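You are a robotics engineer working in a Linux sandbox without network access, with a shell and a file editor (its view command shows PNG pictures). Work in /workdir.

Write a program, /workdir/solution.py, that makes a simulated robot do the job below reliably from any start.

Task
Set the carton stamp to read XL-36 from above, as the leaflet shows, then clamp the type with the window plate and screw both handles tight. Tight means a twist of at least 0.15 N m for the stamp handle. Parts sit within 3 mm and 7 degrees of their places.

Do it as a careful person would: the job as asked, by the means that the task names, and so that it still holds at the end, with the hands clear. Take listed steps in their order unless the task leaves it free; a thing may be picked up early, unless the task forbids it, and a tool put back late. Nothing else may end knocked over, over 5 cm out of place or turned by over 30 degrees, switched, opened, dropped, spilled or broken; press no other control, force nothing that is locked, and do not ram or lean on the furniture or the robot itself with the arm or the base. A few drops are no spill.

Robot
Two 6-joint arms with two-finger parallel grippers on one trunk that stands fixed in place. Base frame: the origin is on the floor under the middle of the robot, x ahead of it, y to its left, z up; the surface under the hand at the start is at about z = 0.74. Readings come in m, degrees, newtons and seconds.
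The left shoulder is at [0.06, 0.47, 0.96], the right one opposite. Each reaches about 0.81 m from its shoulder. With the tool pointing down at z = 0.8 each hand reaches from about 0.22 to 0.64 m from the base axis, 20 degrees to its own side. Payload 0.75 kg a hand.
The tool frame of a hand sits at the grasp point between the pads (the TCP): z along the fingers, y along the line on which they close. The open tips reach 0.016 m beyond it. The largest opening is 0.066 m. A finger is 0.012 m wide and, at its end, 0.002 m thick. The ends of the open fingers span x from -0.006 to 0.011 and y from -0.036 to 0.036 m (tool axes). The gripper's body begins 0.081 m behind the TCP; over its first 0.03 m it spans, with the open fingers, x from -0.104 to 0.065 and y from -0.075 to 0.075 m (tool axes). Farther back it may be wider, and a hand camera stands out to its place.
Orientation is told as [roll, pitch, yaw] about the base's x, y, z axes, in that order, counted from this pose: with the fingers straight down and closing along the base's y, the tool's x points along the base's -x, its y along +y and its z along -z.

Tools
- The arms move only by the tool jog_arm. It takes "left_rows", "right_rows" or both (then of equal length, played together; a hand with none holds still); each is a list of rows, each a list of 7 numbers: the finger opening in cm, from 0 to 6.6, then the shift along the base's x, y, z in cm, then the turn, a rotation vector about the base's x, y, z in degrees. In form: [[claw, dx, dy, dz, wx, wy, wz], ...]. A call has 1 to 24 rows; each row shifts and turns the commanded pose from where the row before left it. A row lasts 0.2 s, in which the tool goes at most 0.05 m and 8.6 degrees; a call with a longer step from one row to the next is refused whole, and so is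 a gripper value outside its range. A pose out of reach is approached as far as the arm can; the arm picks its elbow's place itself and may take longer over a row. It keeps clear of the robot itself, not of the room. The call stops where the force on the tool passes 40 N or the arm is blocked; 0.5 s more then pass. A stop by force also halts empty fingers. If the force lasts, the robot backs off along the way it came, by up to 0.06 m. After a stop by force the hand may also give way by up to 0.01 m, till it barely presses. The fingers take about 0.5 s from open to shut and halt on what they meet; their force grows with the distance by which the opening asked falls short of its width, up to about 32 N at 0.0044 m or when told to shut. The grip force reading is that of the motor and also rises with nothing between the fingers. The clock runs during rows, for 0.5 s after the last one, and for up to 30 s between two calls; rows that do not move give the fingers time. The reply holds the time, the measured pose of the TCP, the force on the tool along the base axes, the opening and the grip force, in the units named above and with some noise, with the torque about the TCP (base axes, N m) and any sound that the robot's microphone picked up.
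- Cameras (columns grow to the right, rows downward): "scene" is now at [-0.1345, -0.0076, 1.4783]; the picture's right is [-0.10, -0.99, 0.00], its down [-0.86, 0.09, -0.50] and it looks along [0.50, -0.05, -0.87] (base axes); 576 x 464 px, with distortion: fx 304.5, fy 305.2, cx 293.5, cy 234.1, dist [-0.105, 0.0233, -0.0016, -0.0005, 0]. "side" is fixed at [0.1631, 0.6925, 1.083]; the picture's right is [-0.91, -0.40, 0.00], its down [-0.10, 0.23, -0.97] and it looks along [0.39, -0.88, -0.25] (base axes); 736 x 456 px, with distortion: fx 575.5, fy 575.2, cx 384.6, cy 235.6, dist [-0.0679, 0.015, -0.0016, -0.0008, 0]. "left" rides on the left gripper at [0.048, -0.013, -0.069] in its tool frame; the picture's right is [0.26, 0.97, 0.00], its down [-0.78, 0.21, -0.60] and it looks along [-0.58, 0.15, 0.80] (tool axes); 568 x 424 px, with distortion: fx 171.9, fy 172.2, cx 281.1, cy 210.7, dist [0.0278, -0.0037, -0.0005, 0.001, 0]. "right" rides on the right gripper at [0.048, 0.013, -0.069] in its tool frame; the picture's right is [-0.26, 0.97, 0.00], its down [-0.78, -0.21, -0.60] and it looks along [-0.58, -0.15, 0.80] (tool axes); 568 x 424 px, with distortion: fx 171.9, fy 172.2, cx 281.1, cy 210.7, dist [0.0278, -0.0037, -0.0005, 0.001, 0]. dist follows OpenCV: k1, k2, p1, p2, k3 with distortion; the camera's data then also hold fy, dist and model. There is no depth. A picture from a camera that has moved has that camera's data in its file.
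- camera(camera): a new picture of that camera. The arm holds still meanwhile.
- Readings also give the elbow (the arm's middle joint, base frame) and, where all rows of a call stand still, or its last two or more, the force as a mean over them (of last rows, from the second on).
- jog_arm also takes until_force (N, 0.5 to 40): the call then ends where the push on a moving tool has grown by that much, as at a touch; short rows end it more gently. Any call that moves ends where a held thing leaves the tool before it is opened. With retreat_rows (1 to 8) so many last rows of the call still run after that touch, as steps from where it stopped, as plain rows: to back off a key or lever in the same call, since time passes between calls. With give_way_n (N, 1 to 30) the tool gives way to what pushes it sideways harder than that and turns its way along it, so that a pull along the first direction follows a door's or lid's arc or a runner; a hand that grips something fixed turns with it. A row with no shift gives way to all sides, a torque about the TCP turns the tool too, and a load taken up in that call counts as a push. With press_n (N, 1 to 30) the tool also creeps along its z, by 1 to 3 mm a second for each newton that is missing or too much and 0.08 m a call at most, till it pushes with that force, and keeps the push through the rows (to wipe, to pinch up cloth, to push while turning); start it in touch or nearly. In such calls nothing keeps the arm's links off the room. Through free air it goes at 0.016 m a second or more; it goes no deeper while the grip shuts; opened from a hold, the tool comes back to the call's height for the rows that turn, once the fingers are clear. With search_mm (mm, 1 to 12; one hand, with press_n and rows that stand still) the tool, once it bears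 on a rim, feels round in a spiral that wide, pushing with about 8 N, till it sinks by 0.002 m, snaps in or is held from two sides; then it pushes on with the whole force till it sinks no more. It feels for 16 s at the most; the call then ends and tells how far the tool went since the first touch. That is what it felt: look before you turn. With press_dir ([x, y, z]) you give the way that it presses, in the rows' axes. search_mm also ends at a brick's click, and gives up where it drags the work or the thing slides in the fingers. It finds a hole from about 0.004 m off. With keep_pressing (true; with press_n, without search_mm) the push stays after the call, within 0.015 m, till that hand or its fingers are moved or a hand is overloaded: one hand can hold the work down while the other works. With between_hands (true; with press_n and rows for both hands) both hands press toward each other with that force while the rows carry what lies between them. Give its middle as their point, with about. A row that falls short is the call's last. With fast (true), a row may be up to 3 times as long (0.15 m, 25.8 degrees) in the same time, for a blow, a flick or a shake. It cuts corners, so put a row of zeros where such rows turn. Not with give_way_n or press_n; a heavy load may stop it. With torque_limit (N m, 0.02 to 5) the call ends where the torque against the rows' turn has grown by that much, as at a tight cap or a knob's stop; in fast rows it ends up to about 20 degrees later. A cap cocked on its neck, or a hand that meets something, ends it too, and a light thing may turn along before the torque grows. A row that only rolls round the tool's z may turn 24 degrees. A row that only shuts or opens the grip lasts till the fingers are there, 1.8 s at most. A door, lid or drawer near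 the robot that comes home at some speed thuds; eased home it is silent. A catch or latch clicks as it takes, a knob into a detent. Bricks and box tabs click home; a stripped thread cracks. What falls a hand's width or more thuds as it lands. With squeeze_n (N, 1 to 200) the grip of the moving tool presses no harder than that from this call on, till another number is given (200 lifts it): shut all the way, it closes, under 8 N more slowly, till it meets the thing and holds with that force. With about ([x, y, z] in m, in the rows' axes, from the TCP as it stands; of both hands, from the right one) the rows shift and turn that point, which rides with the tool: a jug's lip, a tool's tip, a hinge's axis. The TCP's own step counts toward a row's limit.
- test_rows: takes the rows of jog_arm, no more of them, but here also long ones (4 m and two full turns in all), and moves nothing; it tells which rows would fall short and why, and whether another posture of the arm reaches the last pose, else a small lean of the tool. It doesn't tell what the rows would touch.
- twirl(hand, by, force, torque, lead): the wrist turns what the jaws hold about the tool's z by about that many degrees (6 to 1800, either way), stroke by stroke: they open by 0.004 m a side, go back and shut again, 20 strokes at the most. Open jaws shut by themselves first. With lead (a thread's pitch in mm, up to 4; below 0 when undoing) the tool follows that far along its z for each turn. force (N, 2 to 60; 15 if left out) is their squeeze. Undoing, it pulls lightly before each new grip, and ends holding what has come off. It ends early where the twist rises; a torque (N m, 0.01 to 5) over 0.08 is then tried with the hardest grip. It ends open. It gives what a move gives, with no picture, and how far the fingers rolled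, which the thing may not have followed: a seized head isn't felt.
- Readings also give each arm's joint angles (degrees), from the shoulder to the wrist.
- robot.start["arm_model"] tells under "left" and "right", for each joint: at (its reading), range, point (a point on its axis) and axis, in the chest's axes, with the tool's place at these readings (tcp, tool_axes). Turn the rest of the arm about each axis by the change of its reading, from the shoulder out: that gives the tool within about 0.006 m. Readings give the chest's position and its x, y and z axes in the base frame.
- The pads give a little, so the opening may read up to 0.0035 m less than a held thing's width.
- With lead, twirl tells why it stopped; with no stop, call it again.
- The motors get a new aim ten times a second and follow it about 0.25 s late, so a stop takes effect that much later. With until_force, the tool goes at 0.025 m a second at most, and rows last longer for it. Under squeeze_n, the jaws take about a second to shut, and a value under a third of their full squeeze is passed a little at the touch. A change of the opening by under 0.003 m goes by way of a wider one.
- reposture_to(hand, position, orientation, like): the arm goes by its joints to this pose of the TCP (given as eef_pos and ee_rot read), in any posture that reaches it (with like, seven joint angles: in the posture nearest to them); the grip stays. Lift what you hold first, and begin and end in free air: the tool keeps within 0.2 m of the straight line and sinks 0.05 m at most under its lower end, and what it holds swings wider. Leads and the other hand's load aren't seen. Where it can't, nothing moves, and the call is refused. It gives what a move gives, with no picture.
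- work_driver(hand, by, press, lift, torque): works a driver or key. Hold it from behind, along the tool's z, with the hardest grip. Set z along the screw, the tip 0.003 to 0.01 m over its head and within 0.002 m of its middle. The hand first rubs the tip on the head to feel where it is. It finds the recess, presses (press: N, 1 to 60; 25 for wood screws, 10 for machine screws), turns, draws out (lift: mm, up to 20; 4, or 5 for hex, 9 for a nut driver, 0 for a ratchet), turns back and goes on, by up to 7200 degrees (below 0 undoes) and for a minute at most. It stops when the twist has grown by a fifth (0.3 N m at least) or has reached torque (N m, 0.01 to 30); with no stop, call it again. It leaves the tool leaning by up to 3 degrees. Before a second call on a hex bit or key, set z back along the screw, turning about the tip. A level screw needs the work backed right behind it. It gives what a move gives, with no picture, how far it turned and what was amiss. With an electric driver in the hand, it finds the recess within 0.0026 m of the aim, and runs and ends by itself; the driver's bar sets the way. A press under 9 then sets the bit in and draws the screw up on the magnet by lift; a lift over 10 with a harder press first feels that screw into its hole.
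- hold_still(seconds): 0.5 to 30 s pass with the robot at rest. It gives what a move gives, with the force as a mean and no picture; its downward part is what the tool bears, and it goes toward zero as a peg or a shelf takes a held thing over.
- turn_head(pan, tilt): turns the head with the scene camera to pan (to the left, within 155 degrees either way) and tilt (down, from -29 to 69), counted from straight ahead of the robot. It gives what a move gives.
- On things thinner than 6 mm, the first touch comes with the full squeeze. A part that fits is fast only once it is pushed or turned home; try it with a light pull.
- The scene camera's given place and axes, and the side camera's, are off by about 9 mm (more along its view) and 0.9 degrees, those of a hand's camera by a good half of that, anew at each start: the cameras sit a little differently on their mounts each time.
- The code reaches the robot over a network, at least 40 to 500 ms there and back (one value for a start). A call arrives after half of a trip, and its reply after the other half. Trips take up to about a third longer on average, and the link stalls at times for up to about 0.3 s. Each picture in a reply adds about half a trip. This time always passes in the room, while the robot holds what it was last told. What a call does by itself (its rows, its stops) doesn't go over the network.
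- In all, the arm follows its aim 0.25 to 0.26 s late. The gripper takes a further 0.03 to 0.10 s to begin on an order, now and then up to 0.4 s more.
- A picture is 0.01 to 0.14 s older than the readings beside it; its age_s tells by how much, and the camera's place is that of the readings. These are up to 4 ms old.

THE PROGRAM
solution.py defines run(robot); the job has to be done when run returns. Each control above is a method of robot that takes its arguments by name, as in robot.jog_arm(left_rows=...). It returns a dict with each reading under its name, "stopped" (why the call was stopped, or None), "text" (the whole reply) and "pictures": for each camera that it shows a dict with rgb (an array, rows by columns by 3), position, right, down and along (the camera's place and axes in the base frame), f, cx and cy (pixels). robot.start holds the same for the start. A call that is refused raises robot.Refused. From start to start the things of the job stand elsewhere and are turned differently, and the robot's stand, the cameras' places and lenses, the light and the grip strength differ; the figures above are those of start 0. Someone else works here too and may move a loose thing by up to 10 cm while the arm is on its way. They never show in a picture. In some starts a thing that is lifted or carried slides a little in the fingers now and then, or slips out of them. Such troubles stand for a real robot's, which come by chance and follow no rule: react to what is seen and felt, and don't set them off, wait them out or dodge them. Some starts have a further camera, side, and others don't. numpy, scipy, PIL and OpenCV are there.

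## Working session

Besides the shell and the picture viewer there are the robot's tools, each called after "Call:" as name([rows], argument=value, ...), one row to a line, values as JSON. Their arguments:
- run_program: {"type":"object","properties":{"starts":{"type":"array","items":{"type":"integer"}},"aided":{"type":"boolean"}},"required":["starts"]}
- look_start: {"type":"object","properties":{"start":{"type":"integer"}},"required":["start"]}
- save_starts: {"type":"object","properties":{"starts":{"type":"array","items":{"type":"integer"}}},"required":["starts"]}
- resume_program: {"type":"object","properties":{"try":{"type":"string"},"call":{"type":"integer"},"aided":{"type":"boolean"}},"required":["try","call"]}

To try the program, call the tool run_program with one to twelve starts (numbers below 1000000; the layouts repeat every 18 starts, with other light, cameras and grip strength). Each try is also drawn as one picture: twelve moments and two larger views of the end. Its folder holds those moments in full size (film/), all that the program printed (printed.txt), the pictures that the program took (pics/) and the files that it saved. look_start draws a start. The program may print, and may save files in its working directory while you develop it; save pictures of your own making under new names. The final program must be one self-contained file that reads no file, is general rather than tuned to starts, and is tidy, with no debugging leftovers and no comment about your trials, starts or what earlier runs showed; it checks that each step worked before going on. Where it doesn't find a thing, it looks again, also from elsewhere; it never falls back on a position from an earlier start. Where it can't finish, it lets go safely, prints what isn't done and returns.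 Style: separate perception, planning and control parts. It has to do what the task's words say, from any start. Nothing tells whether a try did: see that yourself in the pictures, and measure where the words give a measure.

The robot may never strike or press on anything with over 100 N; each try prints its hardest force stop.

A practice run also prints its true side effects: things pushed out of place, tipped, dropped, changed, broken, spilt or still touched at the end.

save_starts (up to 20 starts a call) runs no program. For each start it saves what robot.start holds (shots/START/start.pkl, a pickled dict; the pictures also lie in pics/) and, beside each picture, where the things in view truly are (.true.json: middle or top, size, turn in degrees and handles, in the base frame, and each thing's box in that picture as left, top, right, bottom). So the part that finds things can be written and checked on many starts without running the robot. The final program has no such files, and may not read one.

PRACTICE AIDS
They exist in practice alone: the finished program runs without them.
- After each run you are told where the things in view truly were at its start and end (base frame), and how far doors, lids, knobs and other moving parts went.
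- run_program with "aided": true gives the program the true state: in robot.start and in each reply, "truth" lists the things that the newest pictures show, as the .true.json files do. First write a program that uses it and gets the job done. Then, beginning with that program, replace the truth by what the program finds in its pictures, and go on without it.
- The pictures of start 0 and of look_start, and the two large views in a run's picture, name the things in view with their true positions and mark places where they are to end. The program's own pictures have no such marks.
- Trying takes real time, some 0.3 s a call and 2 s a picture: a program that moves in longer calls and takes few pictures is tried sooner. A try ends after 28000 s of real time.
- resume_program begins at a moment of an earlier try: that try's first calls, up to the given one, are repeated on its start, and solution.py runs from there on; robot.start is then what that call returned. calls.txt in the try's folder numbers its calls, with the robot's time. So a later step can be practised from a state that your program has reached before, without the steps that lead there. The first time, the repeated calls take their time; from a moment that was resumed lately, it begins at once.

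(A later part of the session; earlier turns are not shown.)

```bash
cd /workdir && cat src/c_vision.py src/d_parts.py
```

```text
# ======================================================================================
# Perception: pictures, outline fitting and the calibration of the arms
# ======================================================================================

def sample(image, pixels):
    """The image at fractional pixels."""
    flat = pixels.reshape(-1, 2).astype(np.float32)
    grid = np.resize(flat, (len(flat) // 512 + 1, 512, 2))
    values = cv2.remap(image, grid, None, cv2.INTER_LINEAR, borderMode=cv2.BORDER_REPLICATE)
    return values.reshape((-1,) + image.shape[2:])[:len(flat)].reshape(
        pixels.shape[:-1] + image.shape[2:])


def correlation(a, b):
    a, b = a - a.mean(), b - b.mean()
    return float((a * b).sum() / (np.sqrt((a * a).sum() * (b * b).sum()) + 1e-9))


class View:
    """A picture together with the lens and the pose of its camera."""

    def __init__(self, picture):
        self.image = np.asarray(picture["rgb"], np.float32)
        self.size = np.array(self.image.shape[1::-1])
        self.focal = np.array([picture["f"], picture.get("fy", picture["f"])])
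        self.centre = np.array([picture["cx"], picture["cy"]])
        self.distortion = np.array(picture.get("dist", np.zeros(5)), float)
        left, _, right = np.linalg.svd(np.array([picture[key] for key in ("right", "down", "along")]))
        self.stated = shift(picture["position"])
        self.stated[:3, :3] = (left @ right).T
        self.pose = self.stated
        self.free = np.ones(self.image.shape[:2], np.uint8)
        self.grey = self.image.mean(-1) + 5
        red, blue = self.image[..., 0], self.image[..., 2]
        self.warmth = cv2.GaussianBlur((red - blue) / (self.image.sum(-1) + 30), (0, 0), 1)

    @property
    def eye(self):
        return self.pose[:3, 3]

    def local(self, points):
        return (points - self.eye) @ self.pose[:3, :3]

    def lens(self, local):
        """Pixels of points given in the camera's frame."""
        depth = np.maximum(local[..., 2], 1e-3)
        x, y = local[..., 0] / depth, local[..., 1] / depth
        k1, k2, p1, p2, k3 = self.distortion
        square = np.minimum(x * x + y * y, 5.0)
        stretch = 1 + square * (k1 + square * (k2 + square * k3))
        return np.stack([x * stretch + 2 * p1 * x * y + p2 * (square + 2 * x * x),
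                         y * stretch + 2 * p2 * x * y + p1 * (square + 2 * y * y)],
                        -1) * self.focal + self.centre

    def project(self, points):
        return self.lens(self.local(points))

    def shows(self, points, past_fingers=True):
        """Whether each point lies in the picture and, if asked, clear of the fingers."""
        local = self.local(points)
        pixels = self.lens(local)
        inside = (local[..., 2] > 0.01) & ((pixels > 3) & (pixels < self.size - 4)).all(-1)
        index = np.clip(pixels + 0.5, 0, self.size - 1).astype(int)
        return inside & (self.free[index[..., 1], index[..., 0]] > 0) if past_fingers else inside

    def on_level(self, pixels, height):
        """Where the lines of sight through the pixels meet a level plane."""
        matrix = np.array([[self.focal[0], 0, self.centre[0]], [0, self.focal[1], self.centre[1]],
                           [0, 0, 1]])
        flat = cv2.undistortPoints(np.array(pixels, float, order="C").reshape(-1, 1, 2), matrix, self.distortion)
        rays = np.c_[flat[:, 0], np.ones(len(flat))] @ self.pose[:3, :3].T
        return self.eye + rays * ((height - self.eye[2]) / np.minimum(rays[:, 2:], -1e-3))

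    def paint(self, mask, piece, rim):
        """Clears the mask where a convex piece, given in the camera's frame, is seen."""
        if (piece[:, 2] > 0).any():
            corners = cv2.convexHull(np.clip(self.lens(piece), -4000, 4000).round().astype(np.int32))
            cv2.fillConvexPoly(mask, corners, 0)
            cv2.polylines(mask, [corners], True, 0, 2 * rim + 1)

    def cover(self, pieces):
        """Marks the pixels of the fingers, given in the camera's frame, as not free."""
        for piece in pieces:
            self.paint(self.free, piece, 2)

    def find_edges(self, points, steps, brighter, reach):
        """Looks across an expected outline for edges; gives their pixels, normals and weights."""
        pixels = self.project(points)
        along = self.project(points + steps / 2) - self.project(points - steps / 2)
        spacing = np.linalg.norm(along, axis=1)
        along = unit(along)
        normals = along[:, ::-1] * (-1, 1)
        polarity = np.sign(((self.project(points + brighter * 1e-4) - pixels) * normals).sum(1))
        offsets = np.arange(-reach - 1, reach + 1.01, 0.5)
        profiles = sample(self.image, pixels[:, None, None] + normals[:, None, None] * offsets[:, None, None]
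                          + along[:, None, None] * np.array([[-0.8], [0], [0.8]])).mean(2)
        change = profiles[:, 2:] - profiles[:, :-2]
        contrast = np.where(polarity[:, None] == 0, np.linalg.norm(change, axis=-1),
                            change.sum(-1) * polarity[:, None] / np.sqrt(3))
        before, middle, after = contrast[:, :-2], contrast[:, 1:-1], contrast[:, 2:]
        offsets = offsets[2:-2]
        merit = (np.clip(middle, 0, 60) * ((middle > before) & (middle >= after))
                 * np.exp(-0.5 * (offsets / (0.8 * reach)) ** 2))
        best = np.arange(len(points)), merit.argmax(1)
        bend = np.minimum(before[best] - 2 * middle[best] + after[best], -1e-6)
        found = offsets[best[1]] + np.clip(0.25 * (before[best] - after[best]) / bend, -0.5, 0.5)
        strength = np.clip((middle[best] - 4) / 20, 0, 1) * (merit[best] > 0)
        return pixels + normals * found[:, None], normals, strength, np.minimum(spacing / 3, 1)


class Fit:
    """A shape's pose, refined until its outline lies on the edges of some pictures.

    It is held to the likeliest pose, or else to its first one, by the spreads at the pivot.
    """

    PIXEL_NOISE = 0.6

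    def __init__(self, shape, pose, views, spread, reaches, screens=(), pivot=None, likeliest=None):
        self.pose, self.start = pose, pose if likeliest is None else likeliest
        self.pivot = pose[:3, 3].copy() if pivot is None else pivot
        self.stiffness = np.diag(spread ** -2.0) if np.ndim(spread) == 1 else np.linalg.inv(spread)
        self.information = np.zeros((6, 6))
        self.matched = self.expected = self.share = 0.0
        for reach in reaches:
            matches = [self._match(shape, view, reach, screens) for view in views]
            matches = [match for match in matches if match]
            if not matches:
                return
            for _ in range(3):
                self._improve(matches, reach)

    def _match(self, shape, view, reach, screens):
        eye = carry(invert(self.pose), view.eye)
        outline = shape.outline(eye)
        outline = outline[view.shows(carry(self.pose, outline.points))]
        outline = outline[~screened(shape.solids, eye, outline.points)]
        outline = outline[~screened(screens, view.eye, carry(self.pose, outline.points))]
        if len(outline.points) < 6:
            return None
        rotation = self.pose[:3, :3].T
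        return (view, outline.points) + view.find_edges(
            carry(self.pose, outline.points), outline.steps @ rotation, outline.brighter @ rotation, reach)

    def _improve(self, matches, reach):
        information, pull = np.zeros((6, 6)), np.zeros(6)
        self.matched = self.expected = 0.0
        for view, points, edges, normals, strength, density in matches:
            points = carry(self.pose, points)
            local = view.local(points)
            misses = ((view.lens(local) - edges) * normals).sum(1)
            slope = normals * view.focal / local[:, 2:]
            slope = np.c_[slope, -(slope * local[:, :2]).sum(1) / local[:, 2]] @ view.pose[:3, :3].T
            slope = np.c_[slope, np.cross(points - self.pivot, slope)]
            weights = strength * density / (1 + (misses / (0.3 * reach)) ** 2) ** 2 / self.PIXEL_NOISE ** 2
            information += slope.T @ (slope * weights[:, None])
            pull += slope.T @ (weights * misses)
            self.matched += density[(abs(misses) < 0.8) & (strength > 0.2)].sum()
            self.expected += density.sum()
        pull += self.stiffness @ gap(self.pose, self.start, self.pivot)
        self.pose = nudge(self.pose, -np.linalg.solve(information + self.stiffness, pull), self.pivot)
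        self.information, self.share = information, self.matched / self.expected


def colour_chart():
    """Points on and round the board, and how warm the colour at each of them is."""
    around = np.mgrid[-0.2:0.19:0.014, -0.31:0.31:0.014, 0:1].reshape(3, -1).T
    around = around[(abs(around[:, :2]) > (0.045, 0.11)).any(1)]
    frame = np.mgrid[-0.045:0.046:0.006, -0.108:0.11:0.006, 0.017:1].reshape(3, -1).T
    blue = (abs(frame[:, :2]) < (0.027, 0.09)).all(1) & (abs(frame[:, :2]) > (0.0105, 0.047)).any(1)
    return np.vstack([around, frame]), np.r_[BOARD.covers(around), np.where(blue, -2.0, 1.0)]


def align_by_colour(view, doubt, count):
    """Poses, within the doubt round that of a view, that put the board's colours into place."""
    points, warmth = colour_chart()
    start, root, draws = view.pose, np.linalg.cholesky(doubt), np.random.default_rng(0)

    def disagreement(step):
        view.pose = nudge(start, root @ step)
        seen = view.shows(points)
        if seen.sum() < 50:
            return 1
        return 0.002 * step @ step - correlation(sample(view.warmth, view.project(points[seen])), warmth[seen])

    best = np.zeros((count, 6))
    for width in (1.3, 0.5, 0.2):
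        steps = np.vstack([best, np.repeat(best, 300 // count, 0) + width * draws.normal(size=(300, 6))])
        best = np.array(sorted(steps, key=disagreement)[:count])
    view.pose = start
    return [nudge(start, root @ step) for step in best]


def find_board(view):
    """The board's pose in the base frame, from a view that shows all of it; or None.

    The view is given its pose in the board frame.
    """
    cell, top = 3 * MM, TABLE_HEIGHT + BOARD_THICKNESS + FRAME_TOP
    grid = np.moveaxis(np.mgrid[0.15:0.8:cell, -0.55:0.55:cell, top:1][..., 0], 0, -1)
    plan = sample(view.warmth, view.project(grid))
    patch = np.moveaxis(np.mgrid[-36:37, -36:37, 0:1][..., 0], 0, -1) * cell
    finds = []
    for yaw in np.arange(-75, 76, 3) * DEG:
        inside = abs(carry(spin(Z, -yaw), patch)[..., :2])
        blue = (inside < (0.027, 0.09)).all(-1) & (inside > (0.0105, 0.047)).any(-1)
        scores = cv2.matchTemplate(plan, -blue.astype(np.float32), cv2.TM_CCOEFF)
        row, column = np.unravel_index(scores.argmax(), scores.shape)
        finds.append((scores.max() / blue.sum(), yaw, tuple(grid[row + 36, column + 36])))
    _, yaw, middle = max(finds)
    board = shift(middle - FRAME_TOP * Z) @ spin(Z, yaw)
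    fit = Fit(BOARD, board, [view], spreads(15, (1, 1, 3)), (4, 3, 2, 1.5))
    if fit.share < 0.3 or fit.matched < 50:
        return None
    middle = view.on_level(view.project(fit.pose[:3, 3]), top - FRAME_TOP)[0]
    view.pose = invert(fit.pose) @ view.stated
    return shift(middle) @ spin(Z, np.arctan2(fit.pose[1, 0], fit.pose[0, 0]))


class Calibration:
    """Where a hand and its camera truly are, given what the arm's joints read.

    Its errors are the zeros of the six joints, the pose of the shoulder and that of the camera
    on the hand. They are fitted to all camera poses that pictures of the board have given.
    """

    DOUBT = np.r_[np.array([1, 1, 1, 4, 4, 4]) * DEG, spreads((20, 20, 8), (0.6, 0.6, 1.5)), spreads(7, 0.5)]
    SCATTER = spreads(0.2, 0.04)

    def __init__(self, chain, shoulder, mount):
        self.chain, self.nominal_shoulder, self.nominal_mount = chain, shoulder, mount
        self.sightings, self.seen_mount = [], None
        self.covariance = np.diag(self.DOUBT ** 2)
        self._adopt(np.zeros(18))

    def _adopt(self, errors):
        self.errors, self.zeros = errors, errors[:6]
        self.shoulder = nudge(self.nominal_shoulder, errors[6:12])
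        self.mount = nudge(self.nominal_mount, errors[12:])

    def tool(self, joints):
        return self.shoulder @ self.chain.tool(joints + self.zeros)

    def joints(self, tool):
        return self.chain.joints(invert(self.shoulder) @ tool) - self.zeros

    def jacobian(self, joints, point):
        return self.chain.jacobian(joints + self.zeros, point, self.shoulder)

    def _camera(self, joints):
        """The camera's pose and how it changes with each error."""
        tool = self.tool(joints)
        camera = tool @ self.mount
        slope = np.zeros((6, 18))
        slope[:, :6] = self.jacobian(joints, self.mount[:3, 3])
        slope[:, 6:12] = np.eye(6)
        slope[:3, 9:12] = np.cross(np.eye(3), camera[:3, 3] - self.shoulder[:3, 3]).T
        slope[:3, 12:15] = slope[3:, 15:] = tool[:3, :3]
        return camera, slope

    def _refit(self):
        for _ in range(2):
            information = np.diag(self.DOUBT ** -2.0)
            pull = -information @ self.errors
            for joints, seen, weight in self.sightings:
                camera, slope = self._camera(joints)
                miss = gap(seen, camera)
                weight = weight / (1 + miss @ weight @ miss / 60) if len(self.sightings) > 3 else weight
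                information += slope.T @ weight @ slope
                pull += slope.T @ weight @ miss
            if self.seen_mount:
                seen, weight = self.seen_mount
                information[12:, 12:] += weight
                pull[12:] += weight @ gap(seen, self.mount)
            self.covariance = np.linalg.inv(information)
            self._adopt(self.errors + self.covariance @ pull)

    def learn_mount(self, views, opening):
        """Finds the camera's pose on the hand from the edges of the empty fingers."""
        fingers, contrast = Fingertips(opening), 0
        edges, shifts = fingers.edges[::3], np.mgrid[-17:18, -17:18, -17:18].reshape(3, -1).T * MM
        for view in views:
            view.pose = self.nominal_mount
            outside, inside = (sample(view.grey, view.project(edges.points + side * edges.brighter + shifts[:, None]))
                               for side in both(-0.8 * MM))
            contrast += np.clip(np.log(outside / inside), -0.2, 0.7).sum(1)
        fit = Fit(fingers, shift(shifts[contrast.argmax()]), views, spreads(7, 0.5), (3, 2, 1.5), (),
                  views[0].eye, np.eye(4))
        if fit.share > 0.7:
            self.seen_mount = invert(fit.pose) @ self.nominal_mount, blurred(fit.information, spreads(0.3, 0.3))
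            self._refit()
        return self.seen_mount is not None

    def forget(self, joints):
        """Drops what was learnt from the picture taken in this posture."""
        self.sightings = [sighting for sighting in self.sightings if sighting[0] is not joints]
        self._refit()

    def locate(self, view, joints, screens):
        """Gives a hand camera's view its true pose and learns from it; tells if that worked."""
        camera, slope = self._camera(joints)
        doubt = 2 * slope @ self.covariance @ slope.T + np.diag(spreads(1, 0.2) ** 2)
        view.pose = camera
        fit = Fit(BOARD, np.eye(4), [view], doubt, (3, 3, 2, 1.5), screens, view.eye)
        if len(self.sightings) < 3 or (fit.share < 0.65 and fit.expected > 200):
            doubt = doubt + np.diag(spreads(4, 1) ** 2)
            fit = max([fit] + [Fit(BOARD, camera @ invert(guess), [view], 2 * doubt, (6, 4, 3, 3, 2, 1.5),
                                   screens, view.eye, np.eye(4))
                               for guess in [camera] + align_by_colour(view, doubt, 10)],
                      key=lambda fit: fit.matched)
        if fit.share < 0.55 or fit.matched < (25 if len(self.sightings) > 2 else 120):
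            return False
        view.pose = invert(fit.pose) @ camera
        self.sightings.append((joints, view.pose, blurred(fit.information, self.SCATTER)))
        self._refit()
        return True


def blurred(information, scatter):
    """The information that is left when an independent scatter is added."""
    return information @ np.linalg.inv(np.eye(6) + np.diag(scatter ** 2) @ information)
# ======================================================================================
# Perception: finding the parts
# ======================================================================================

class Evidence:
    """How much each pixel of a view looks like a type, a handle or the plate, from -1 to 1.

    Colours are judged against the board or table round them. Pixels of known things count 0.
    """

    def __init__(self, view, known, pieces=()):
        self.view, self.screens = view, known
        usable = view.free.copy()
        for piece in pieces:
            view.paint(usable, view.local(piece), 2)
        pixels = np.moveaxis(np.mgrid[:view.size[1], :view.size[0]][::-1], 0, -1)
        floor = view.on_level(pixels[::2, ::2], 0.0).reshape(pixels[::2, ::2].shape[:2] + (3,))
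        on_board, on_table = (cv2.resize(mask.astype(np.uint8), tuple(view.size), interpolation=cv2.INTER_NEAREST)
                              for mask in (BOARD.covers(floor), BOARD.near(floor) & ~BOARD.covers(floor)))
        tones = np.log(cv2.GaussianBlur(view.image, (0, 0), 0.5) + 8)
        blur = view.focal[0] * 0.04 / max(view.eye[2], 0.1)
        contrast = sum(mask[..., None] * (tones - backdrop(tones, mask * usable, blur)) for mask in (on_board, on_table))
        red, green, blue = np.moveaxis(contrast, -1, 0)
        light = contrast.mean(-1)
        ramps = {"dark": (-light - np.where(on_board, 0.42, 0.33)) / 0.12 + (blue - red).clip(-0.3, 0.1) / 0.15,
                 "orange": np.minimum((red - blue - np.where(on_board, 0.1, 0.3)) / 0.06,
                                      (red - green - np.where(on_board, 0.035, 0.1)) / 0.025),
                 "grey": np.minimum(np.where(on_board, blue - red - 0.2, light - 0.25) / 0.08, (light + 0.35) / 0.1)}
        self.maps = {colour: (np.clip(ramp, -1, 1) * usable * (on_board | on_table)).astype(np.float32)
                     for colour, ramp in ramps.items()}


def backdrop(tones, mask, blur):
    """The prevailing colour round each pixel among those of the mask."""
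    size = tones.shape[1::-1]
    small = (size[0] // 4, size[1] // 4)
    tones = cv2.resize(tones, small, interpolation=cv2.INTER_AREA)
    mask = cv2.resize(mask.astype(np.float32), small, interpolation=cv2.INTER_AREA)[..., None] > 0.99
    level = np.median(tones[mask[..., 0]], axis=0) if mask.any() else np.zeros(3)
    for tolerance in (0.4, 0.2, 0.15):
        miss = tones - level
        oddness = (miss.mean(-1) / tolerance) ** 2 + (3 * (miss[..., 0] - miss[..., 2]) / tolerance) ** 2
        weights = (mask[..., 0] / (1 + oddness) ** 2).astype(np.float32)
        level = level + (cv2.GaussianBlur((miss * weights[..., None]).astype(np.float32), (0, 0), blur / 4)
                         / (cv2.GaussianBlur(weights, (0, 0), blur / 4)[..., None] + 0.01))
    return cv2.resize(level.astype(np.float32), size)
```

```bash
cd /workdir && cat src/e_motion.py src/g_control.py dev/dbg.py dev/aid.py dev/rec.py build.py tmp/d0.py tmp/d1.py dev/x5.py
```

```text
# ======================================================================================
# Planning: reach, clearance, viewpoints and routes
# ======================================================================================

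LOWEST_JOINTS = np.array([-120, -60, 28, -165, 12, -168]) * DEG
HIGHEST_JOINTS = np.array([120, 69, 150, 165, 123, 168]) * DEG
TRAVEL_HEIGHT = 66 * MM
DOWN = spin(Y, np.pi)


def leaning(azimuth, tilt, roll):
    """The tool pointing down with its wrist leaning to the azimuth; roll 0 puts its camera low."""
    return spin(Z, azimuth + np.pi) @ spin(Y, -tilt) @ DOWN @ spin(Z, roll)


def strain(joints):
    """How awkward postures are: 0 when easy, 1 at a joint's limit, infinite beyond."""
    room = np.minimum(joints - LOWEST_JOINTS, HIGHEST_JOINTS - joints)
    easy = np.array([10, 8, 18, 20, 15, 15]) * DEG
    return np.where(room.min(-1) < 0, np.inf, (np.clip(1 - room / easy, 0, 1) ** 2).max(-1))


def passable(path):
    """Whether the postures keep near the joints' limits and follow each other without a leap."""
    beyond = np.maximum(LOWEST_JOINTS - path, path - HIGHEST_JOINTS)
    return (beyond < np.maximum(beyond[0], 0) + 6 * DEG).all() and (abs(np.diff(path, axis=0)) < 40 * DEG).all()


def effort(start, joints):
    """Roughly the seconds that it takes to go from one posture to others."""
    return (abs(joints - start) * (3.5, 3.5, 2, 1.6, 1.6, 1.6)).max(-1)


def nearby(solids, points, margin):
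    """The solids that may come within the margin of the points."""
    corners = np.array(list(itertools.product(*zip(points.min(0), points.max(0)))))
    heights = corners @ solids[..., :3].reshape(-1, 3).T + solids[..., 3].ravel()
    return solids[heights.min(0).reshape(solids.shape[:2]).max(-1) < margin]


def clearance(solids, points, margins=0.0, enough=0.025):
    """The smallest gap between the solids and points with margins round them."""
    margins, smallest = np.broadcast_to(margins, len(points)), enough
    low = points[:, 2] < TRAVEL_HEIGHT
    for chosen in (low, ~low):
        near = nearby(solids, points[chosen], enough) if chosen.any() else ()
        if len(near):
            smallest = min(smallest, (distances(near, points[chosen]).min(-1) - margins[chosen]).min())
    return smallest


def viewpoint(arm, solids, target, distance, sideways=None):
    """A tool pose from which the hand's camera sees the target well; or None.

    The camera looks down at it or, given a level direction, aslant from that side.
    """
    azimuths, tilts, rolls, ranges = np.array(list(itertools.product(
        np.arange(0, 360, 20) * DEG, np.arange(5, 66, 12) * DEG, np.arange(0, 360, 30) * DEG,
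        distance * np.array([1, 1.25, 1.6])))).T
    tools = leaning(azimuths, tilts, rolls)
    sight = tools[:, :3, :3] @ unit(np.array([-0.12, -0.05 * arm.chain.sign, 1]))
    tools[:, :3, 3] = target - sight * ranges[:, None] - tools[:, :3, :3] @ arm.calibration.mount[:3, 3]
    joints = arm.calibration.joints(tools)
    wanted = -Z if sideways is None else -unit(sideways + Z)
    costs = (3 * strain(joints) + 0.5 * effort(arm.joints, joints) + 25 * (1 - sight @ wanted)
             + 8 * (ranges / distance - 1))
    skin = arm.hand.skin(WIDEST_OPENING)
    for index in np.argsort(costs)[:300]:
        points = carry(tools[index], skin)
        if (np.isfinite(costs[index]) and points[:, 2].min() > TRAVEL_HEIGHT - 6 * MM
                and clearance(solids, points) > 0.02):
            return tools[index]
    return None


def straight(arm, start, goal, point=np.zeros(3)):
    """Postures that take a point of the tool along a line while the tool turns evenly."""
    pivot = carry(start, point)
    step = gap(goal, start, pivot)
    count = 2 + int(max(np.linalg.norm(step[:3]) / (5 * MM), np.linalg.norm(step[3:]) / (2 * DEG)))
    return arm.calibration.joints(np.array([nudge(start, share * step, pivot)
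                                            for share in np.linspace(0, 1, count)]))


def route(arm, solids, goal, load):
    """Postures that lift the hand and its load (points in the tool frame), cross over, go down."""
    skin = np.vstack([arm.hand.skin(WIDEST_OPENING), load])

    def raised(joints, height):
        tools = arm.calibration.tool(joints)
        lowest = carry(tools, skin)[..., 2].min(-1)
        lifted = arm.calibration.joints(shift(np.maximum(height - lowest, 0)[..., None] * Z) @ tools)
        return np.clip(joints + wrap(lifted - joints), LOWEST_JOINTS - 4 * DEG, HIGHEST_JOINTS + 2 * DEG)

    end = arm.calibration.joints(goal)
    for height, drawn_in in itertools.product(TRAVEL_HEIGHT + np.array([0, 0.045, 0.09]), (0, 1, 2)):
        first, last = raised(arm.joints, height), raised(end, height)
        shares = np.linspace(0, 1, 6 + int(8 * effort(first, last)))[:, None]
        bow = drawn_in * np.sin(np.pi * shares) * np.array([0, -14, 18, 0, 0, 0]) * DEG
        across = raised(first + shares * (last - first) + bow, height)
        gaps = [clearance(solids, carry(tool, skin)) for tool in arm.calibration.tool(across)]
        if min(gaps) >= min(12 * MM, gaps[0] - MM, gaps[-1] - MM):
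            return np.vstack([straight(arm, arm.tool, arm.calibration.tool(first)), across,
                              straight(arm, arm.calibration.tool(last), goal)])
    raise Trouble(f"no clear way for the {arm.name} hand")


def paced(chain, path, speed):
    """One posture to a row along the path, with a gentle start and stop."""
    if not passable(path):
        raise Trouble("a move is out of the arm's reach")
    tools = chain.tool(path)
    shifts = np.linalg.norm(np.diff(tools[:, :3, 3], axis=0), axis=1)
    turns = Rotation.from_matrix(tools[1:, :3, :3] @ np.swapaxes(tools[:-1, :3, :3], 1, 2)).magnitude()
    progress = np.r_[0, np.cumsum(np.maximum(shifts / (0.2 * speed), turns / (7.6 * DEG)) + 1e-9)]
    count = int(np.ceil(progress[-1] + 0.9))
    paces = np.minimum(np.minimum(np.arange(count), np.arange(count)[::-1]) * 0.5 + 0.5, 1)
    marks = np.cumsum(paces) / paces.sum() * progress[-1]
    return np.array([np.interp(marks, progress, joint) for joint in path.T]).T
# ======================================================================================
# Control: the soft arms
# ======================================================================================

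class Arm:
    """Moves one arm, making up for the sag and the friction of its joints."""

    SAG = np.array([0, 0.15, 0.15, 0.55, 0.55, 0]) * DEG
    FRICTION = np.array([0.06, 0.15, 0.34, 0.12, 0.12, 0.1]) * DEG
    FRICTION_PER_LOAD = np.array([0, 0.085, 0, 0, 0, 0]) * DEG
    EASE = np.array([1, 0.65, 0.7, 1, 1, 1])
    ROWS_PER_CALL = 24

    def __init__(self, robot, name):
        self.robot, self.name = robot, name
        sign = 1 if name == "right" else -1
        self.chain, self.hand = Chain(sign), Hand(sign)
        start = robot.start
        self.shoulder = shift(np.round(start["chest position"], 3) + start["arm_model"][name]["point"][1])
        self.mount = invert(self._tool_read(start)) @ View(start["pictures"][name]).stated
        self.calibration = self.command = None
        self.lean, self.bias = np.zeros(6), np.zeros(6)
        self.aperture = WIDEST_OPENING
        self._read(start)

    def _tool_read(self, reply):
        tool = shift(reply[f"{self.name}_eef_pos"])
        tool[:3, :3] = Rotation.from_euler("xyz", reply[f"{self.name}_ee_rot"], degrees=True).as_matrix()
        return tool @ DOWN

    def _read(self, reply):
        joints = np.delete(reply[f"{self.name}_joint angles"], 2) * DEG
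        miss = reply[f"{self.name}_eef_pos"] - (self.shoulder @ self.chain.tool(joints))[:3, 3]
        self.joints = joints + np.linalg.pinv(self.chain.jacobian(joints, np.zeros(3))[:3], 0.05) @ miss
        self.opening = reply[f"{self.name}_width"]
        self.reply = reply

    @property
    def tool(self):
        return self.calibration.tool(self.joints)

    def _friction(self, joints):
        return self.FRICTION + self.FRICTION_PER_LOAD * abs(self.chain.loads(joints))

    def _aim(self, joints, lean):
        """The command, in the base frame, under which the joints come to rest at these angles."""
        aim = joints + self.bias - self.SAG * self.chain.loads(joints) + lean * self._friction(joints)
        return self.shoulder @ self.chain.tool(aim)

    def reposture(self, joints):
        """Goes to the posture in free air; afterwards the command is known again."""
        self.bias, self.lean = np.zeros(6), np.zeros(6)
        self.command = self._aim(joints, self.lean)
        orientation = Rotation.from_matrix((self.command @ DOWN)[:3, :3]).as_euler("xyz", degrees=True)
        self._read(self.robot.reposture_to(
            hand=self.name, position=self.command[:3, 3].tolist(), orientation=orientation.tolist(),
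            like=np.insert(joints / DEG, 2, 0).tolist()))

    def _send(self, aims, **options):
        """Takes the command through the aims, a row each; tells why it stopped early, if so."""
        rows = []
        for aim in aims:
            step = gap(aim, self.command) / spreads(10, 1)
            count = 1 + int(max(np.linalg.norm(step[:3]) / 4.9, np.linalg.norm(step[3:]) / 8.5))
            rows += [[100 * self.aperture] + (step / count).tolist()] * count
            self.command = aim
        for first in range(0, len(rows), self.ROWS_PER_CALL):
            self._read(self.robot.jog_arm(
                **{f"{self.name}_rows": rows[first:first + self.ROWS_PER_CALL]}, **options))
            if self.reply["stopped"]:
                return self.reply["stopped"]
        return None

    def follow(self, postures, free=True, **options):
        """Goes through the postures, a row each. In free air it learns from what is left over."""
        motions = np.diff(np.vstack([self.joints, postures]), axis=0)
        leans = []
        for motion in motions:
            self.lean = np.where(abs(motion) > 0.005 * DEG, np.sign(motion), self.lean)
            leans.append(self.lean)
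        self.lean = np.clip(self.lean, -self.EASE, self.EASE)
        stopped = self._send(self._aim(np.vstack([self.joints, postures, postures[-1], postures[-1]]),
                                       np.array([leans[0]] + leans + [leans[-1], self.lean])), **options)
        if free and not stopped:
            self.bias = np.clip(self.bias + 0.7 * (postures[-1] - self.joints), -DEG, DEG)
        return stopped

    def glide(self, goal, speed=0.1, **options):
        """Goes to the goal in a straight line."""
        return self.follow(paced(self.chain, straight(self, self.tool, goal), speed), **options)

    def travel(self, path, speed=0.2):
        self.bias *= 0.5
        return self.follow(paced(self.chain, path, speed))

    def settle(self, goal, point, spread, rounds=6):
        """Creeps up on the goal until the pose at a point of the tool is within the spread.

        The stiffer joints move only when that is worth their uncertainty.
        """
        for _ in range(rounds):
            miss = gap(goal, self.tool, carry(self.tool, point)) / spread
            if abs(miss).max() <= 1:
                return True
            slope = self.calibration.jacobian(self.joints, point) / spread[:, None]
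            options = []
            for used in itertools.product((0, 1), repeat=3):
                step = np.linalg.lstsq(slope * (used + (1, 1, 1)), miss, rcond=1e-6)[0] * (used + (1, 1, 1))
                doubt = (step != 0) * (0.03 * DEG + 0.25 * self._friction(self.joints) * (step * self.lean <= 0))
                options.append((((slope @ step - miss) ** 2).sum() + ((slope * doubt) ** 2).sum(), tuple(step)))
            if self.follow((self.joints + min(options)[1])[None]):
                return False
        return abs(gap(goal, self.tool, carry(self.tool, point)) / spread).max() <= 1

    def grip(self, aperture, **options):
        """Opens or shuts the fingers with the arm at rest."""
        self.aperture = aperture
        return self._send([self.command], **options)

    def picture(self):
        """A view from the hand's camera with the fingers marked; the joints are read from it."""
        view = View(self.robot.camera(camera=self.name)["pictures"][self.name])
        tool = invert(self.shoulder) @ view.stated @ invert(self.mount)
        miss = gap(tool, self.chain.tool(self.joints))
        self.joints = self.joints + np.linalg.pinv(self.chain.jacobian(self.joints, np.zeros(3)), 0.02) @ miss
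        return view
import sys; sys.path.insert(0,'/workdir/dev')
import pickle, time
from core import *
import core
np.set_printoptions(precision=2,suppress=True,linewidth=200)
def canvas(v,z=2,gamma=0.75): return cv2.resize((255*(v.image[...,::-1]/255)**gamma).astype(np.uint8),None,fx=z,fy=z,interpolation=cv2.INTER_CUBIC)
def overlay(im,v,shape,pose,z=2,col=(0,255,0),screens=()):
    eye=carry(invert(pose),v.eye); o=shape.outline(eye); o=o[~screened(shape.solids,eye,o.points)]; P=carry(pose,o.points); P=P[v.shows(P)]; P=P[~screened(screens,v.eye,P)]
    for u in (v.project(P)+.5)*z-.5: cv2.circle(im,tuple(int(round(a*8)) for a in u),5,col,-1,cv2.LINE_AA,3)
    return im
def sheet(ims,n,path='/workdir/tmp/a.png',scale=1):
    h=max(i.shape[0] for i in ims); w=max(i.shape[1] for i in ims); ims=[cv2.copyMakeBorder(i,0,h-i.shape[0],0,w-i.shape[1],0) for i in ims]
    ims+= [0*ims[0]]*((-len(ims))%n); o=np.vstack([np.hstack(ims[i:i+n]) for i in range(0,len(ims),n)])
    cv2.imwrite(path,o if scale==1 else cv2.resize(o,None,fx=scale,fy=scale,interpolation=cv2.INTER_AREA))
def tool_read(r,h):
    T=shift(r[h+'_eef_pos']); T[:3,:3]=Rotation.from_euler('xyz',r[h+'_ee_rot'],degrees=True).as_matrix()@np.diag([-1.,1,-1]); return T
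def load(run):
    import glob
    f=open(glob.glob(f'/workdir/runs/{run.rstrip("/")}{"" if run.endswith("/") else "*"}/log.pkl')[0],'rb'); out=[]
    try:
        while True: out.append(pickle.load(f))
    except (EOFError,pickle.UnpicklingError): pass
    return out[0],out[1:]
def views(run):
    import glob
    st,log=load(run); out=[]
    for d in pickle.load(open(glob.glob(f'/workdir/runs/{run.rstrip("/")}{"" if run.endswith("/") else "*"}/views.pkl')[0],'rb')):
        log2=[l for l in log if 'refused' not in l[2]]
        n,k,r=log2[d['n']-1]; v=View(r['pictures'][k['camera']]); v.pose=d['pose']; v.d=d; v.truth=r.get('truth'); v.hand=Hand(1 if k['camera']=='right' else -1)
        v.cover([carry(invert(d['mount']),p) for p in v.hand.fingers(d['opening'])]); out.append(v)
    return st,out
def crop(v,p,half=50,z=4,gamma=.75):
    u=v.project(np.array(p)); im=cv2.getRectSubPix(v.image,(2*half,2*half),tuple(u)); return cv2.resize((255*(im[...,::-1]/255)**gamma).astype(np.uint8),None,fx=z,fy=z,interpolation=cv2.INTER_CUBIC)
class FakeRobot:
    def __init__(s,st): s.start=st
def replay(run):
    """yields (name, arm, view, d) with joints as read"""
    import glob
    st,log=load(run); log=[l for l in log if 'refused' not in l[2]]; arms={n:Arm(FakeRobot(st),n) for n in('left','right')}
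    D={d['n']:d for d in pickle.load(open(glob.glob(f'/workdir/runs/{run.rstrip("/")}{"" if run.endswith("/") else "*"}/views.pkl')[0],'rb'))}
    for i,(n,k,r) in enumerate(log):
        if 'time' in r:
            for a in arms.values(): a._read(r)
        if n=='camera' and k['camera']=='scene' and arms['left'].calibration is None:
            B=find_board(View(r['pictures']['scene']))
            for a in arms.values(): a.calibration=Calibration(a.chain,invert(B)@a.shoulder,a.mount)
        elif n=='camera' and k['camera'] in arms:
            a=arms[k['camera']]; a.robot.camera=lambda camera:r; v=a.picture(); v.d=D.get(i+1,{}); yield a,v
def survey():
    for run,L in pickle.load(open('/workdir/tmp/survey.pkl','rb')).items():
        for im,f,c,k,pose,free,d in L:
            v=View(dict(rgb=im,f=f[0],fy=f[1],cx=c[0],cy=c[1],dist=k,right=X,down=Y,along=Z,position=0*X)); v.pose=pose; v.free=free; v.d=d; v.run=run; yield v
NAMES={'letter x type':0,'letter l type':1,'dash type':2,'figure three type':3,'figure six type':4}
def shape_of(name): return TYPES[NAMES[name]] if name in NAMES else PLATE if 'plate' in name else HANDLE
def crop_overlay(v,shape,pose,p,half=45,z=3,col=(0,255,0)):
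    im=crop(v,p,half,z); u0=v.project(np.array(p)); eye=carry(invert(pose),v.eye); o=shape.outline(eye); o=o[~screened(shape.solids,eye,o.points)]
    for u in (v.project(carry(pose,o.points))-u0+half)*z-.5: cv2.circle(im,tuple(int(round(a*8)) for a in u),4,col,-1,cv2.LINE_AA,3)
    return im
np.set_printoptions(precision=2,suppress=True,linewidth=200)
NONE=np.zeros((0,3)); PARK=np.array([5,-10,105,0,85,5])*DEG
WID={'x':22,'l':18,'dash':12.7,'three':18.9,'six':20.3}
class Rig:
    def __init__(s,robot,looks=(((0,0,0),.26),((-.06,-.15,0),.18),((0,.05,0),.17),((-.08,0,0),.16))):
        s.robot=robot=Recorder(robot); s.arms={n:Arm(robot,n) for n in('left','right')}
        for a in s.arms.values(): a.reposture(PARK)
        robot.turn_head(pan=0,tilt=50)
        v=View(robot.camera(camera='scene')['pictures']['scene']); B=find_board(v)
        s.O=np.array([t for t in robot.start['truth'] if t['name']=='stamp frame'][0]['centre'])*[1,1,0]+[0,0,.751]
        s.T0=robot.start['truth']; s.views=[]
        s.S=np.concatenate([BOARD.solids,BOARD.surroundings])
        for a in s.arms.values(): a.calibration=Calibration(a.chain,invert(B)@a.shoulder,a.mount)
        a=s.arms['right']
        for tgt,d in looks:
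            a.travel(route(a,s.S,viewpoint(a,s.S,np.array(tgt),d),NONE)); s.look(a)
    def look(s,arm,tag=''):
        v=arm.picture(); c=arm.calibration
        if c.seen_mount is None: c.learn_mount(v,arm.opening)
        v.cover([carry(invert(c.mount),p) for p in arm.hand.fingers(arm.opening)])
        before=c.tool(arm.joints)@c.mount; ok=c.locate(v,arm.joints,())
        s.views.append(dict(tag=tag,n=s.robot.n,pose=v.pose,tool=arm.tool,opening=arm.opening,mount=c.mount,ok=ok,O=s.O)); _pickle.dump(s.views,open('views.pkl','wb'))
        s.d=gap(v.pose,before)/spreads(1,1); return v
    def truth(s,name,T=None):
        return [(np.round((np.array(t['centre'])-s.O)/MM),t['yaw'],t.get('tilt',0)) for t in (T or s.robot.truth) if name in t['name']]
    def st(s,a,tag,G=None,pt=np.zeros(3)):
        r=a.reply; print(f"{tag:10s} n{s.robot.n} t{r['time']:.0f}",'p',carry(a.tool,pt)/MM,'' if G is None else gap(a.tool,G,carry(G,pt))/spreads(1,1),'F',r[a.name+'_ft_force'],'T',r[a.name+'_torque'],'w%.1f'%(a.opening/MM),r[a.name+'_finger_force'],r['stopped'] or '',{k:v for k,v in r.items() if 'sound' in k or 'heard' in k} or '')
PAD=np.array([4,0,10])*MM
import pickle as _pickle, time as _time
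class Recorder:
    def __init__(s,robot):
        s._r=robot; s.start=robot.start; s.Refused=robot.Refused; s.f=open('log.pkl','wb'); _pickle.dump(robot.start,s.f); s.n=0; s.truth={}; s.last=robot.start; s._t(robot.start)
    def _t(s,r):
        if r.get('truth'): s.truth=r['truth']
    def __getattr__(s,name):
        def call(**k):
            try: r=getattr(s._r,name)(**k)
            except s._r.Refused as e:
                _pickle.dump((name,k,{'refused':str(e)}),s.f); s.f.flush(); raise
            s.n+=1; _pickle.dump((name,k,r),s.f); s.f.flush(); s._t(r)
            if 'time' in r: s.last=r
            return r
        return call
import glob,sys
text='\n\n\n'.join(open(f).read().strip('\n') for f in sorted(glob.glob('/workdir/src/*.py')))+'\n'
open('/workdir/dev/core.py','w').write(text)
if len(sys.argv)>1 and sys.argv[1]=='final': open('/workdir/solution.py','w').write(text)
elif len(sys.argv)>1: open('/workdir/solution.py','w').write(text+'\n\n'+open('/workdir/dev/rec.py').read()+'\n\n'+open(sys.argv[1]).read())
# calibrated survey views -> tmp/survey.pkl
import sys; sys.path.insert(0,'dev')
from dbg import *
plate=placed(PLATE.solids,shift([.12,-.07,.01])); out={}
for run in sys.argv[1:]:
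    L=[(a,a.joints,v,a.opening) for a,v in replay(run)]; out[run]=[]
    for nm in ('left','right'):
        M=[l for l in L if l[0].name==nm]
        if not M: continue
        a=M[0][0]; c=a.calibration; print(run,nm,c.learn_mount([l[2] for l in M[:3]],M[0][3]),end=' ')
        for _,j,v,o in M: v.cover([carry(invert(c.mount),p) for p in a.hand.fingers(o)])
        for _,j,v,o in M[:3]*2+M[3:]: c.forget(j); ok=c.locate(v,j,plate); print(int(ok),end='')
        print(' worst',np.max([abs(gap(seen,c._camera(j)[0])/spreads(1,1)).reshape(2,3).max(1) for j,seen,w in c.sightings],0))
        for _,j,v,o in M: v.d['tool']=c.tool(j); v.d['mount']=c.mount
        out[run]+=[(v.image.astype(np.uint8),v.focal,v.centre,v.distortion,v.pose,v.free,v.d) for _,j,v,o in M]
pickle.dump(out,open('tmp/survey.pkl','wb'))
import sys; sys.path.insert(0,'dev')
from dbg import *
V=[v for v in survey() if 'thing' in v.d]; ims=[]
for i in map(int,sys.argv[1:]):
    v=V[i]; t=time.time(); e=Evidence(v,(),BOARD.pieces); print(time.time()-t)
    m=np.dstack([e.maps[k] for k in('grey','dark','orange')]); ims+=[canvas(v,.7),cv2.resize(((m+1)*127).astype(np.uint8),None,fx=.7,fy=.7,interpolation=cv2.INTER_AREA)]
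sheet(ims,4)
exec(open('/workdir/dev/aid.py').read())
def run(robot):
    R=Rig(robot,()); robot=R.robot; T={}
    for t in R.T0: T[(t['name'],tuple(t['centre']))]=t
    things=[t for t in T.values() if not any(k in t['name'] for k in('two','four',' m ','board','frame','leaflet'))]
    rng=np.random.default_rng(1); bad=0
    for nm,sg in (('left',1),('right',-1)):
        a=R.arms[nm]
        for tgt,d,side in (((-.03,.08*sg,0),.27,None),((-.06,.16*sg,0),.2,X*-1),((0,.03*sg,0),.19,None)):
            a.travel(route(a,R.S,viewpoint(a,R.S,np.array(tgt),d,side),NONE),.25); R.look(a,'cal'); bad+=not R.views[-1]['ok']
        for t in things:
            if (t['centre'][1]>0.02)!=(sg>0): continue
            p=np.array(t['centre'])-R.O+rng.normal(0,.004,3)*[1,1,0]
            a.travel(route(a,R.S,viewpoint(a,R.S,p,.13),NONE),.25); R.look(a,t['name']); R.views[-1]['thing']=t; bad+=not R.views[-1]['ok']
            if abs(R.d[:3]).max()>1.5 or not R.views[-1]['ok']: print(nm,t['name'],R.views[-1]['ok'],R.d)
        _pickle.dump(R.views,open('views.pkl','wb'))
        a.travel(route(a,R.S,a.calibration.tool(PARK),NONE),.25)
    print('bad',bad,len(things))
```

```bash
cd /workdir && cat tmp/lay.py; python tmp/lay.py | head -80; ls runs | tail -30; ls shots
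```

```text
import pickle,json,glob,numpy as np
for s in range(18):
    T={}
    for f in glob.glob(f'/workdir/shots/{s}/pics/*.true.json'):
        d=json.load(open(f))
        L=d if isinstance(d,list) else d.get('things',d)
        for t in L:
            T[(t['name'],tuple(t['centre']))]=t
    print('start',s,'side' if glob.glob(f'/workdir/shots/{s}/pics/*side*') else '')
    for k,t in sorted(T.items()):
        n=t['name']
        if any(a in n for a in('two','four',' m ','board','plate','leaflet')): continue
        print('   ',n.replace('figure ','').replace('letter ','').replace(' type','').replace('stamp ',''),t['centre'],t.get('yaw'),t.get('tilt',''),end=';')
    print()
start 0 side
    dash [0.459, -0.103, 0.767] 97.0 0;    six [0.519, 0.259, 0.756] 48.0 0;    three [0.389, 0.217, 0.767] 41.0 0;    l [0.637, 0.067, 0.767] -38.0 0;    x [0.446, 0.059, 0.767] 155.0 0;    frame [0.52, -0.02, 0.775] -90.0 0;    handle [0.493, -0.22, 0.775] 104.0 0;    handle [0.525, -0.284, 0.764] -86.0 0;
start 1 side
    dash [0.389, -0.121, 0.767] -47.0 0;    six [0.409, 0.173, 0.767] 100.0 0;    three [0.46, 0.225, 0.756] -32.0 0;    l [0.647, 0.207, 0.756] -127.0 0;    x [0.4, -0.032, 0.767] 131.0 0;    frame [0.52, -0.07, 0.775] -90.0 0;    handle [0.292, -0.239, 0.755] -16.0 78;    handle [0.577, -0.222, 0.775] 111.0 0;
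start 2 side
    dash [0.357, -0.116, 0.756] -45.0 0;    six [0.385, 0.15, 0.756] -85.0 0;    three [0.658, 0.15, 0.756] 171.0 0;    l [0.415, -0.145, 0.767] 13.0 0;    x [0.389, -0.068, 0.767] 73.0 0;    frame [0.52, -0.12, 0.775] -90.0 0;    handle [0.383, 0.009, 0.775] 72.0 0;    handle [0.393, -0.235, 0.775] -10.0 0;
start 3 side
    dash [0.444, -0.289, 0.767] -84.0 0;    six [0.469, 0.154, 0.756] 143.0 0;    three [0.677, -0.064, 0.767] 77.0 0;    l [0.389, -0.074, 0.767] -51.0 0;    x [0.573, -0.419, 0.756] 123.0 0;    frame [0.52, -0.12, 0.775] -90.0 0;    handle [0.393, -0.323, 0.775] -4.0 0;    handle [0.408, -0.481, 0.755] -32.0 78;
start 4 side
    dash [0.528, -0.182, 0.767] 112.0 0;    six [0.414, 0.047, 0.767] -83.0 0;    three [0.361, 0.217, 0.756] -159.0 0;    l [0.42, -0.081, 0.767] 45.0 0;    x [0.421, -0.261, 0.767] -139.0 0;    frame [0.52, -0.02, 0.775] -90.0 0;    handle [0.483, -0.309, 0.764] -154.0 0;    handle [0.63, -0.253, 0.775] -160.0 0;
start 5 side
    dash [0.467, -0.316, 0.746] 37.0 90;    six [0.41, 0.058, 0.767] 68.0 0;    three [0.397, 0.138, 0.767] -105.0 0;    l [0.47, 0.242, 0.756] -50.0 0;    x [0.427, -0.112, 0.767] -63.0 0;    frame [0.52, -0.02, 0.775] -90.0 0;    handle [0.365, -0.121, 0.764] 25.0 0;    handle [0.539, -0.255, 0.775] 134.0 0;
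start 6 side
    dash [0.495, -0.28, 0.756] -93.0 0;    six [0.403, 0.096, 0.767] 35.0 0;    three [0.366, 0.222, 0.756] 89.0 0;    l [0.591, 0.275, 0.756] -175.0 0;    x [0.582, -0.024, 0.767] 140.0 0;    frame [0.52, -0.02, 0.775] -90.0 0;    handle [0.362, -0.238, 0.764] -4.0 0;    handle [0.399, -0.054, 0.775] -159.0 0;
start 7 side
    dash [0.623, -0.355, 0.746] -9.0 90;    six [0.386, 0.042, 0.767] -141.0 0;    three [0.486, 0.226, 0.756] 115.0 0;    l [0.356, -0.084, 0.756] -123.0 0;    x [0.587, -0.139, 0.767] -35.0 0;    frame [0.52, -0.07, 0.775] -90.0 0;    handle [0.254, -0.329, 0.755] 109.0 78;    handle [0.419, -0.17, 0.775] 161.0 0;
start 8 side
    dash [0.394, -0.217, 0.767] 135.0 0;    six [0.576, 0.198, 0.767] 120.0 0;    three [0.666, 0.04, 0.767] 170.0 0;    l [0.647, 0.268, 0.749] 173.0 90;    x [0.345, -0.116, 0.754] -109.0 68;    frame [0.52, -0.02, 0.775] -90.0 0;    handle [0.429, 0.01, 0.775] -40.0 0;    handle [0.44, -0.286, 0.764] 55.0 0;
start 9 side
    dash [0.444, -0.284, 0.756] -158.0 0;    six [0.405, 0.245, 0.756] 157.0 0;    three [0.552, 0.223, 0.767] -147.0 0;    l [0.641, 0.053, 0.767] -176.0 0;    x [0.502, -0.18, 0.767] -14.0 0;    frame [0.52, -0.02, 0.775] -90.0 0;    handle [0.389, -0.098, 0.775] 121.0 0;    handle [0.426, -0.177, 0.775] -32.0 0;
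start 10 side
    dash [0.62, 0.051, 0.767] -6.0 0;    six [0.421, -0.079, 0.767] -62.0 0;    three [0.458, 0.026, 0.767] -47.0 0;    l [0.456, 0.272, 0.749] 22.0 90;    x [0.39, -0.16, 0.767] 85.0 0;    frame [0.52, -0.02, 0.775] -90.0 0;    handle [0.472, -0.316, 0.764] -30.0 0;    handle [0.574, -0.291, 0.764] 68.0 0;
start 11 side
    dash [0.365, 0.069, 0.756] -93.0 0;    six [0.412, 0.172, 0.767] -136.0 0;    three [0.557, 0.222, 0.767] -68.0 0;    l [0.471, 0.216, 0.767] 72.0 0;    x [0.481, -0.25, 0.767] 61.0 0;    frame [0.52, -0.02, 0.775] -90.0 0;    handle [0.366, -0.217, 0.764] -6.0 0;    handle [0.427, -0.061, 0.775] 157.0 0;
start 12 side
    dash [0.555, -0.14, 0.767] -139.0 0;    six [0.442, 0.249, 0.756] 93.0 0;    three [0.383, 0.061, 0.767] 178.0 0;    l [0.449, -0.04, 0.767] 103.0 0;    x [0.365, -0.121, 0.756] 149.0 0;    frame [0.52, -0.02, 0.775] -90.0 0;    handle [0.425, 0.01, 0.775] 78.0 0;    handle [0.582, -0.382, 0.755] 28.0 78;
start 13 side
    dash [0.577, -0.309, 0.767] 59.0 0;    six [0.389, 0.076, 0.767] -55.0 0;    three [0.363, 0.135, 0.756] -105.0 0;    l [0.42, 0.205, 0.756] 28.0 0;    x [0.35, -0.172, 0.754] 114.0 68;    frame [0.52, -0.07, 0.775] -90.0 0;    handle [0.424, -0.026, 0.775] -14.0 0;    handle [0.44, -0.163, 0.775] -72.0 0;
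start 14 side
    dash [0.415, -0.059, 0.767] -126.0 0;    six [0.463, 0.255, 0.754] 172.0 68;    three [0.359, 0.103, 0.756] -86.0 0;    l [0.608, 0.059, 0.767] -93.0 0;    x [0.516, -0.313, 0.756] 90.0 0;    frame [0.52, -0.02, 0.775] -90.0 0;    handle [0.39, -0.293, 0.764] 124.0 0;    handle [0.461, 0.05, 0.775] -87.0 0;
start 15 side
    dash [0.476, -0.312, 0.756] -111.0 0;    six [0.486, 0.214, 0.767] -161.0 0;    three [0.58, -0.034, 0.767] 168.0 0;    l [0.684, 0.25, 0.756] 6.0 0;    x [0.517, -0.262, 0.767] 116.0 0;    frame [0.52, -0.02, 0.775] -90.0 0;    handle [0.262, -0.113, 0.755] 86.0 90;    handle [0.383, -0.23, 0.775] -33.0 0;
start 16 side
    dash [0.575, -0.276, 0.756] 68.0 0;    six [0.424, 0.24, 0.756] 93.0 0;    three [0.56, 0.278, 0.756] 178.0 0;    l [0.588, 0.06, 0.767] -114.0 0;    x [0.419, -0.081, 0.767] 77.0 0;    frame [0.52, -0.02, 0.775] -90.0 0;    handle [0.418, -0.029, 0.775] 139.0 0;    handle [0.519, -0.32, 0.764] -166.0 0;
start 17 side
    dash [0.406, -0.207, 0.767] 70.0 0;    six [0.718, 0.203, 0.754] 129.0 68;    three [0.488, 0.21, 0.756] -58.0 0;    l [0.386, 0.153, 0.767] -34.0 0;    x [0.469, -0.238, 0.767] -105.0 0;    frame [0.52, -0.07, 0.775] -90.0 0;    handle [0.361, -0.037, 0.764] -124.0 0;    handle [0.547, -0.371, 0.764] -100.0 0;
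002_start1
003_start0
004_start0
005_start0
006_start0
007_start0
008_start0
009_start0
009_start1
009_start2
011_start0
012_start0
013_start0
014_start0
015_start0
016_start0
017_start18
017_start19
017_start21
017_start23
017_start25
017_start26
0
1
10
100
101
102
103
104
105
106
107
11
12
13
14
15
16
17
2
3
4
5
5000
5001
5002
5003
6
7
8
9
```

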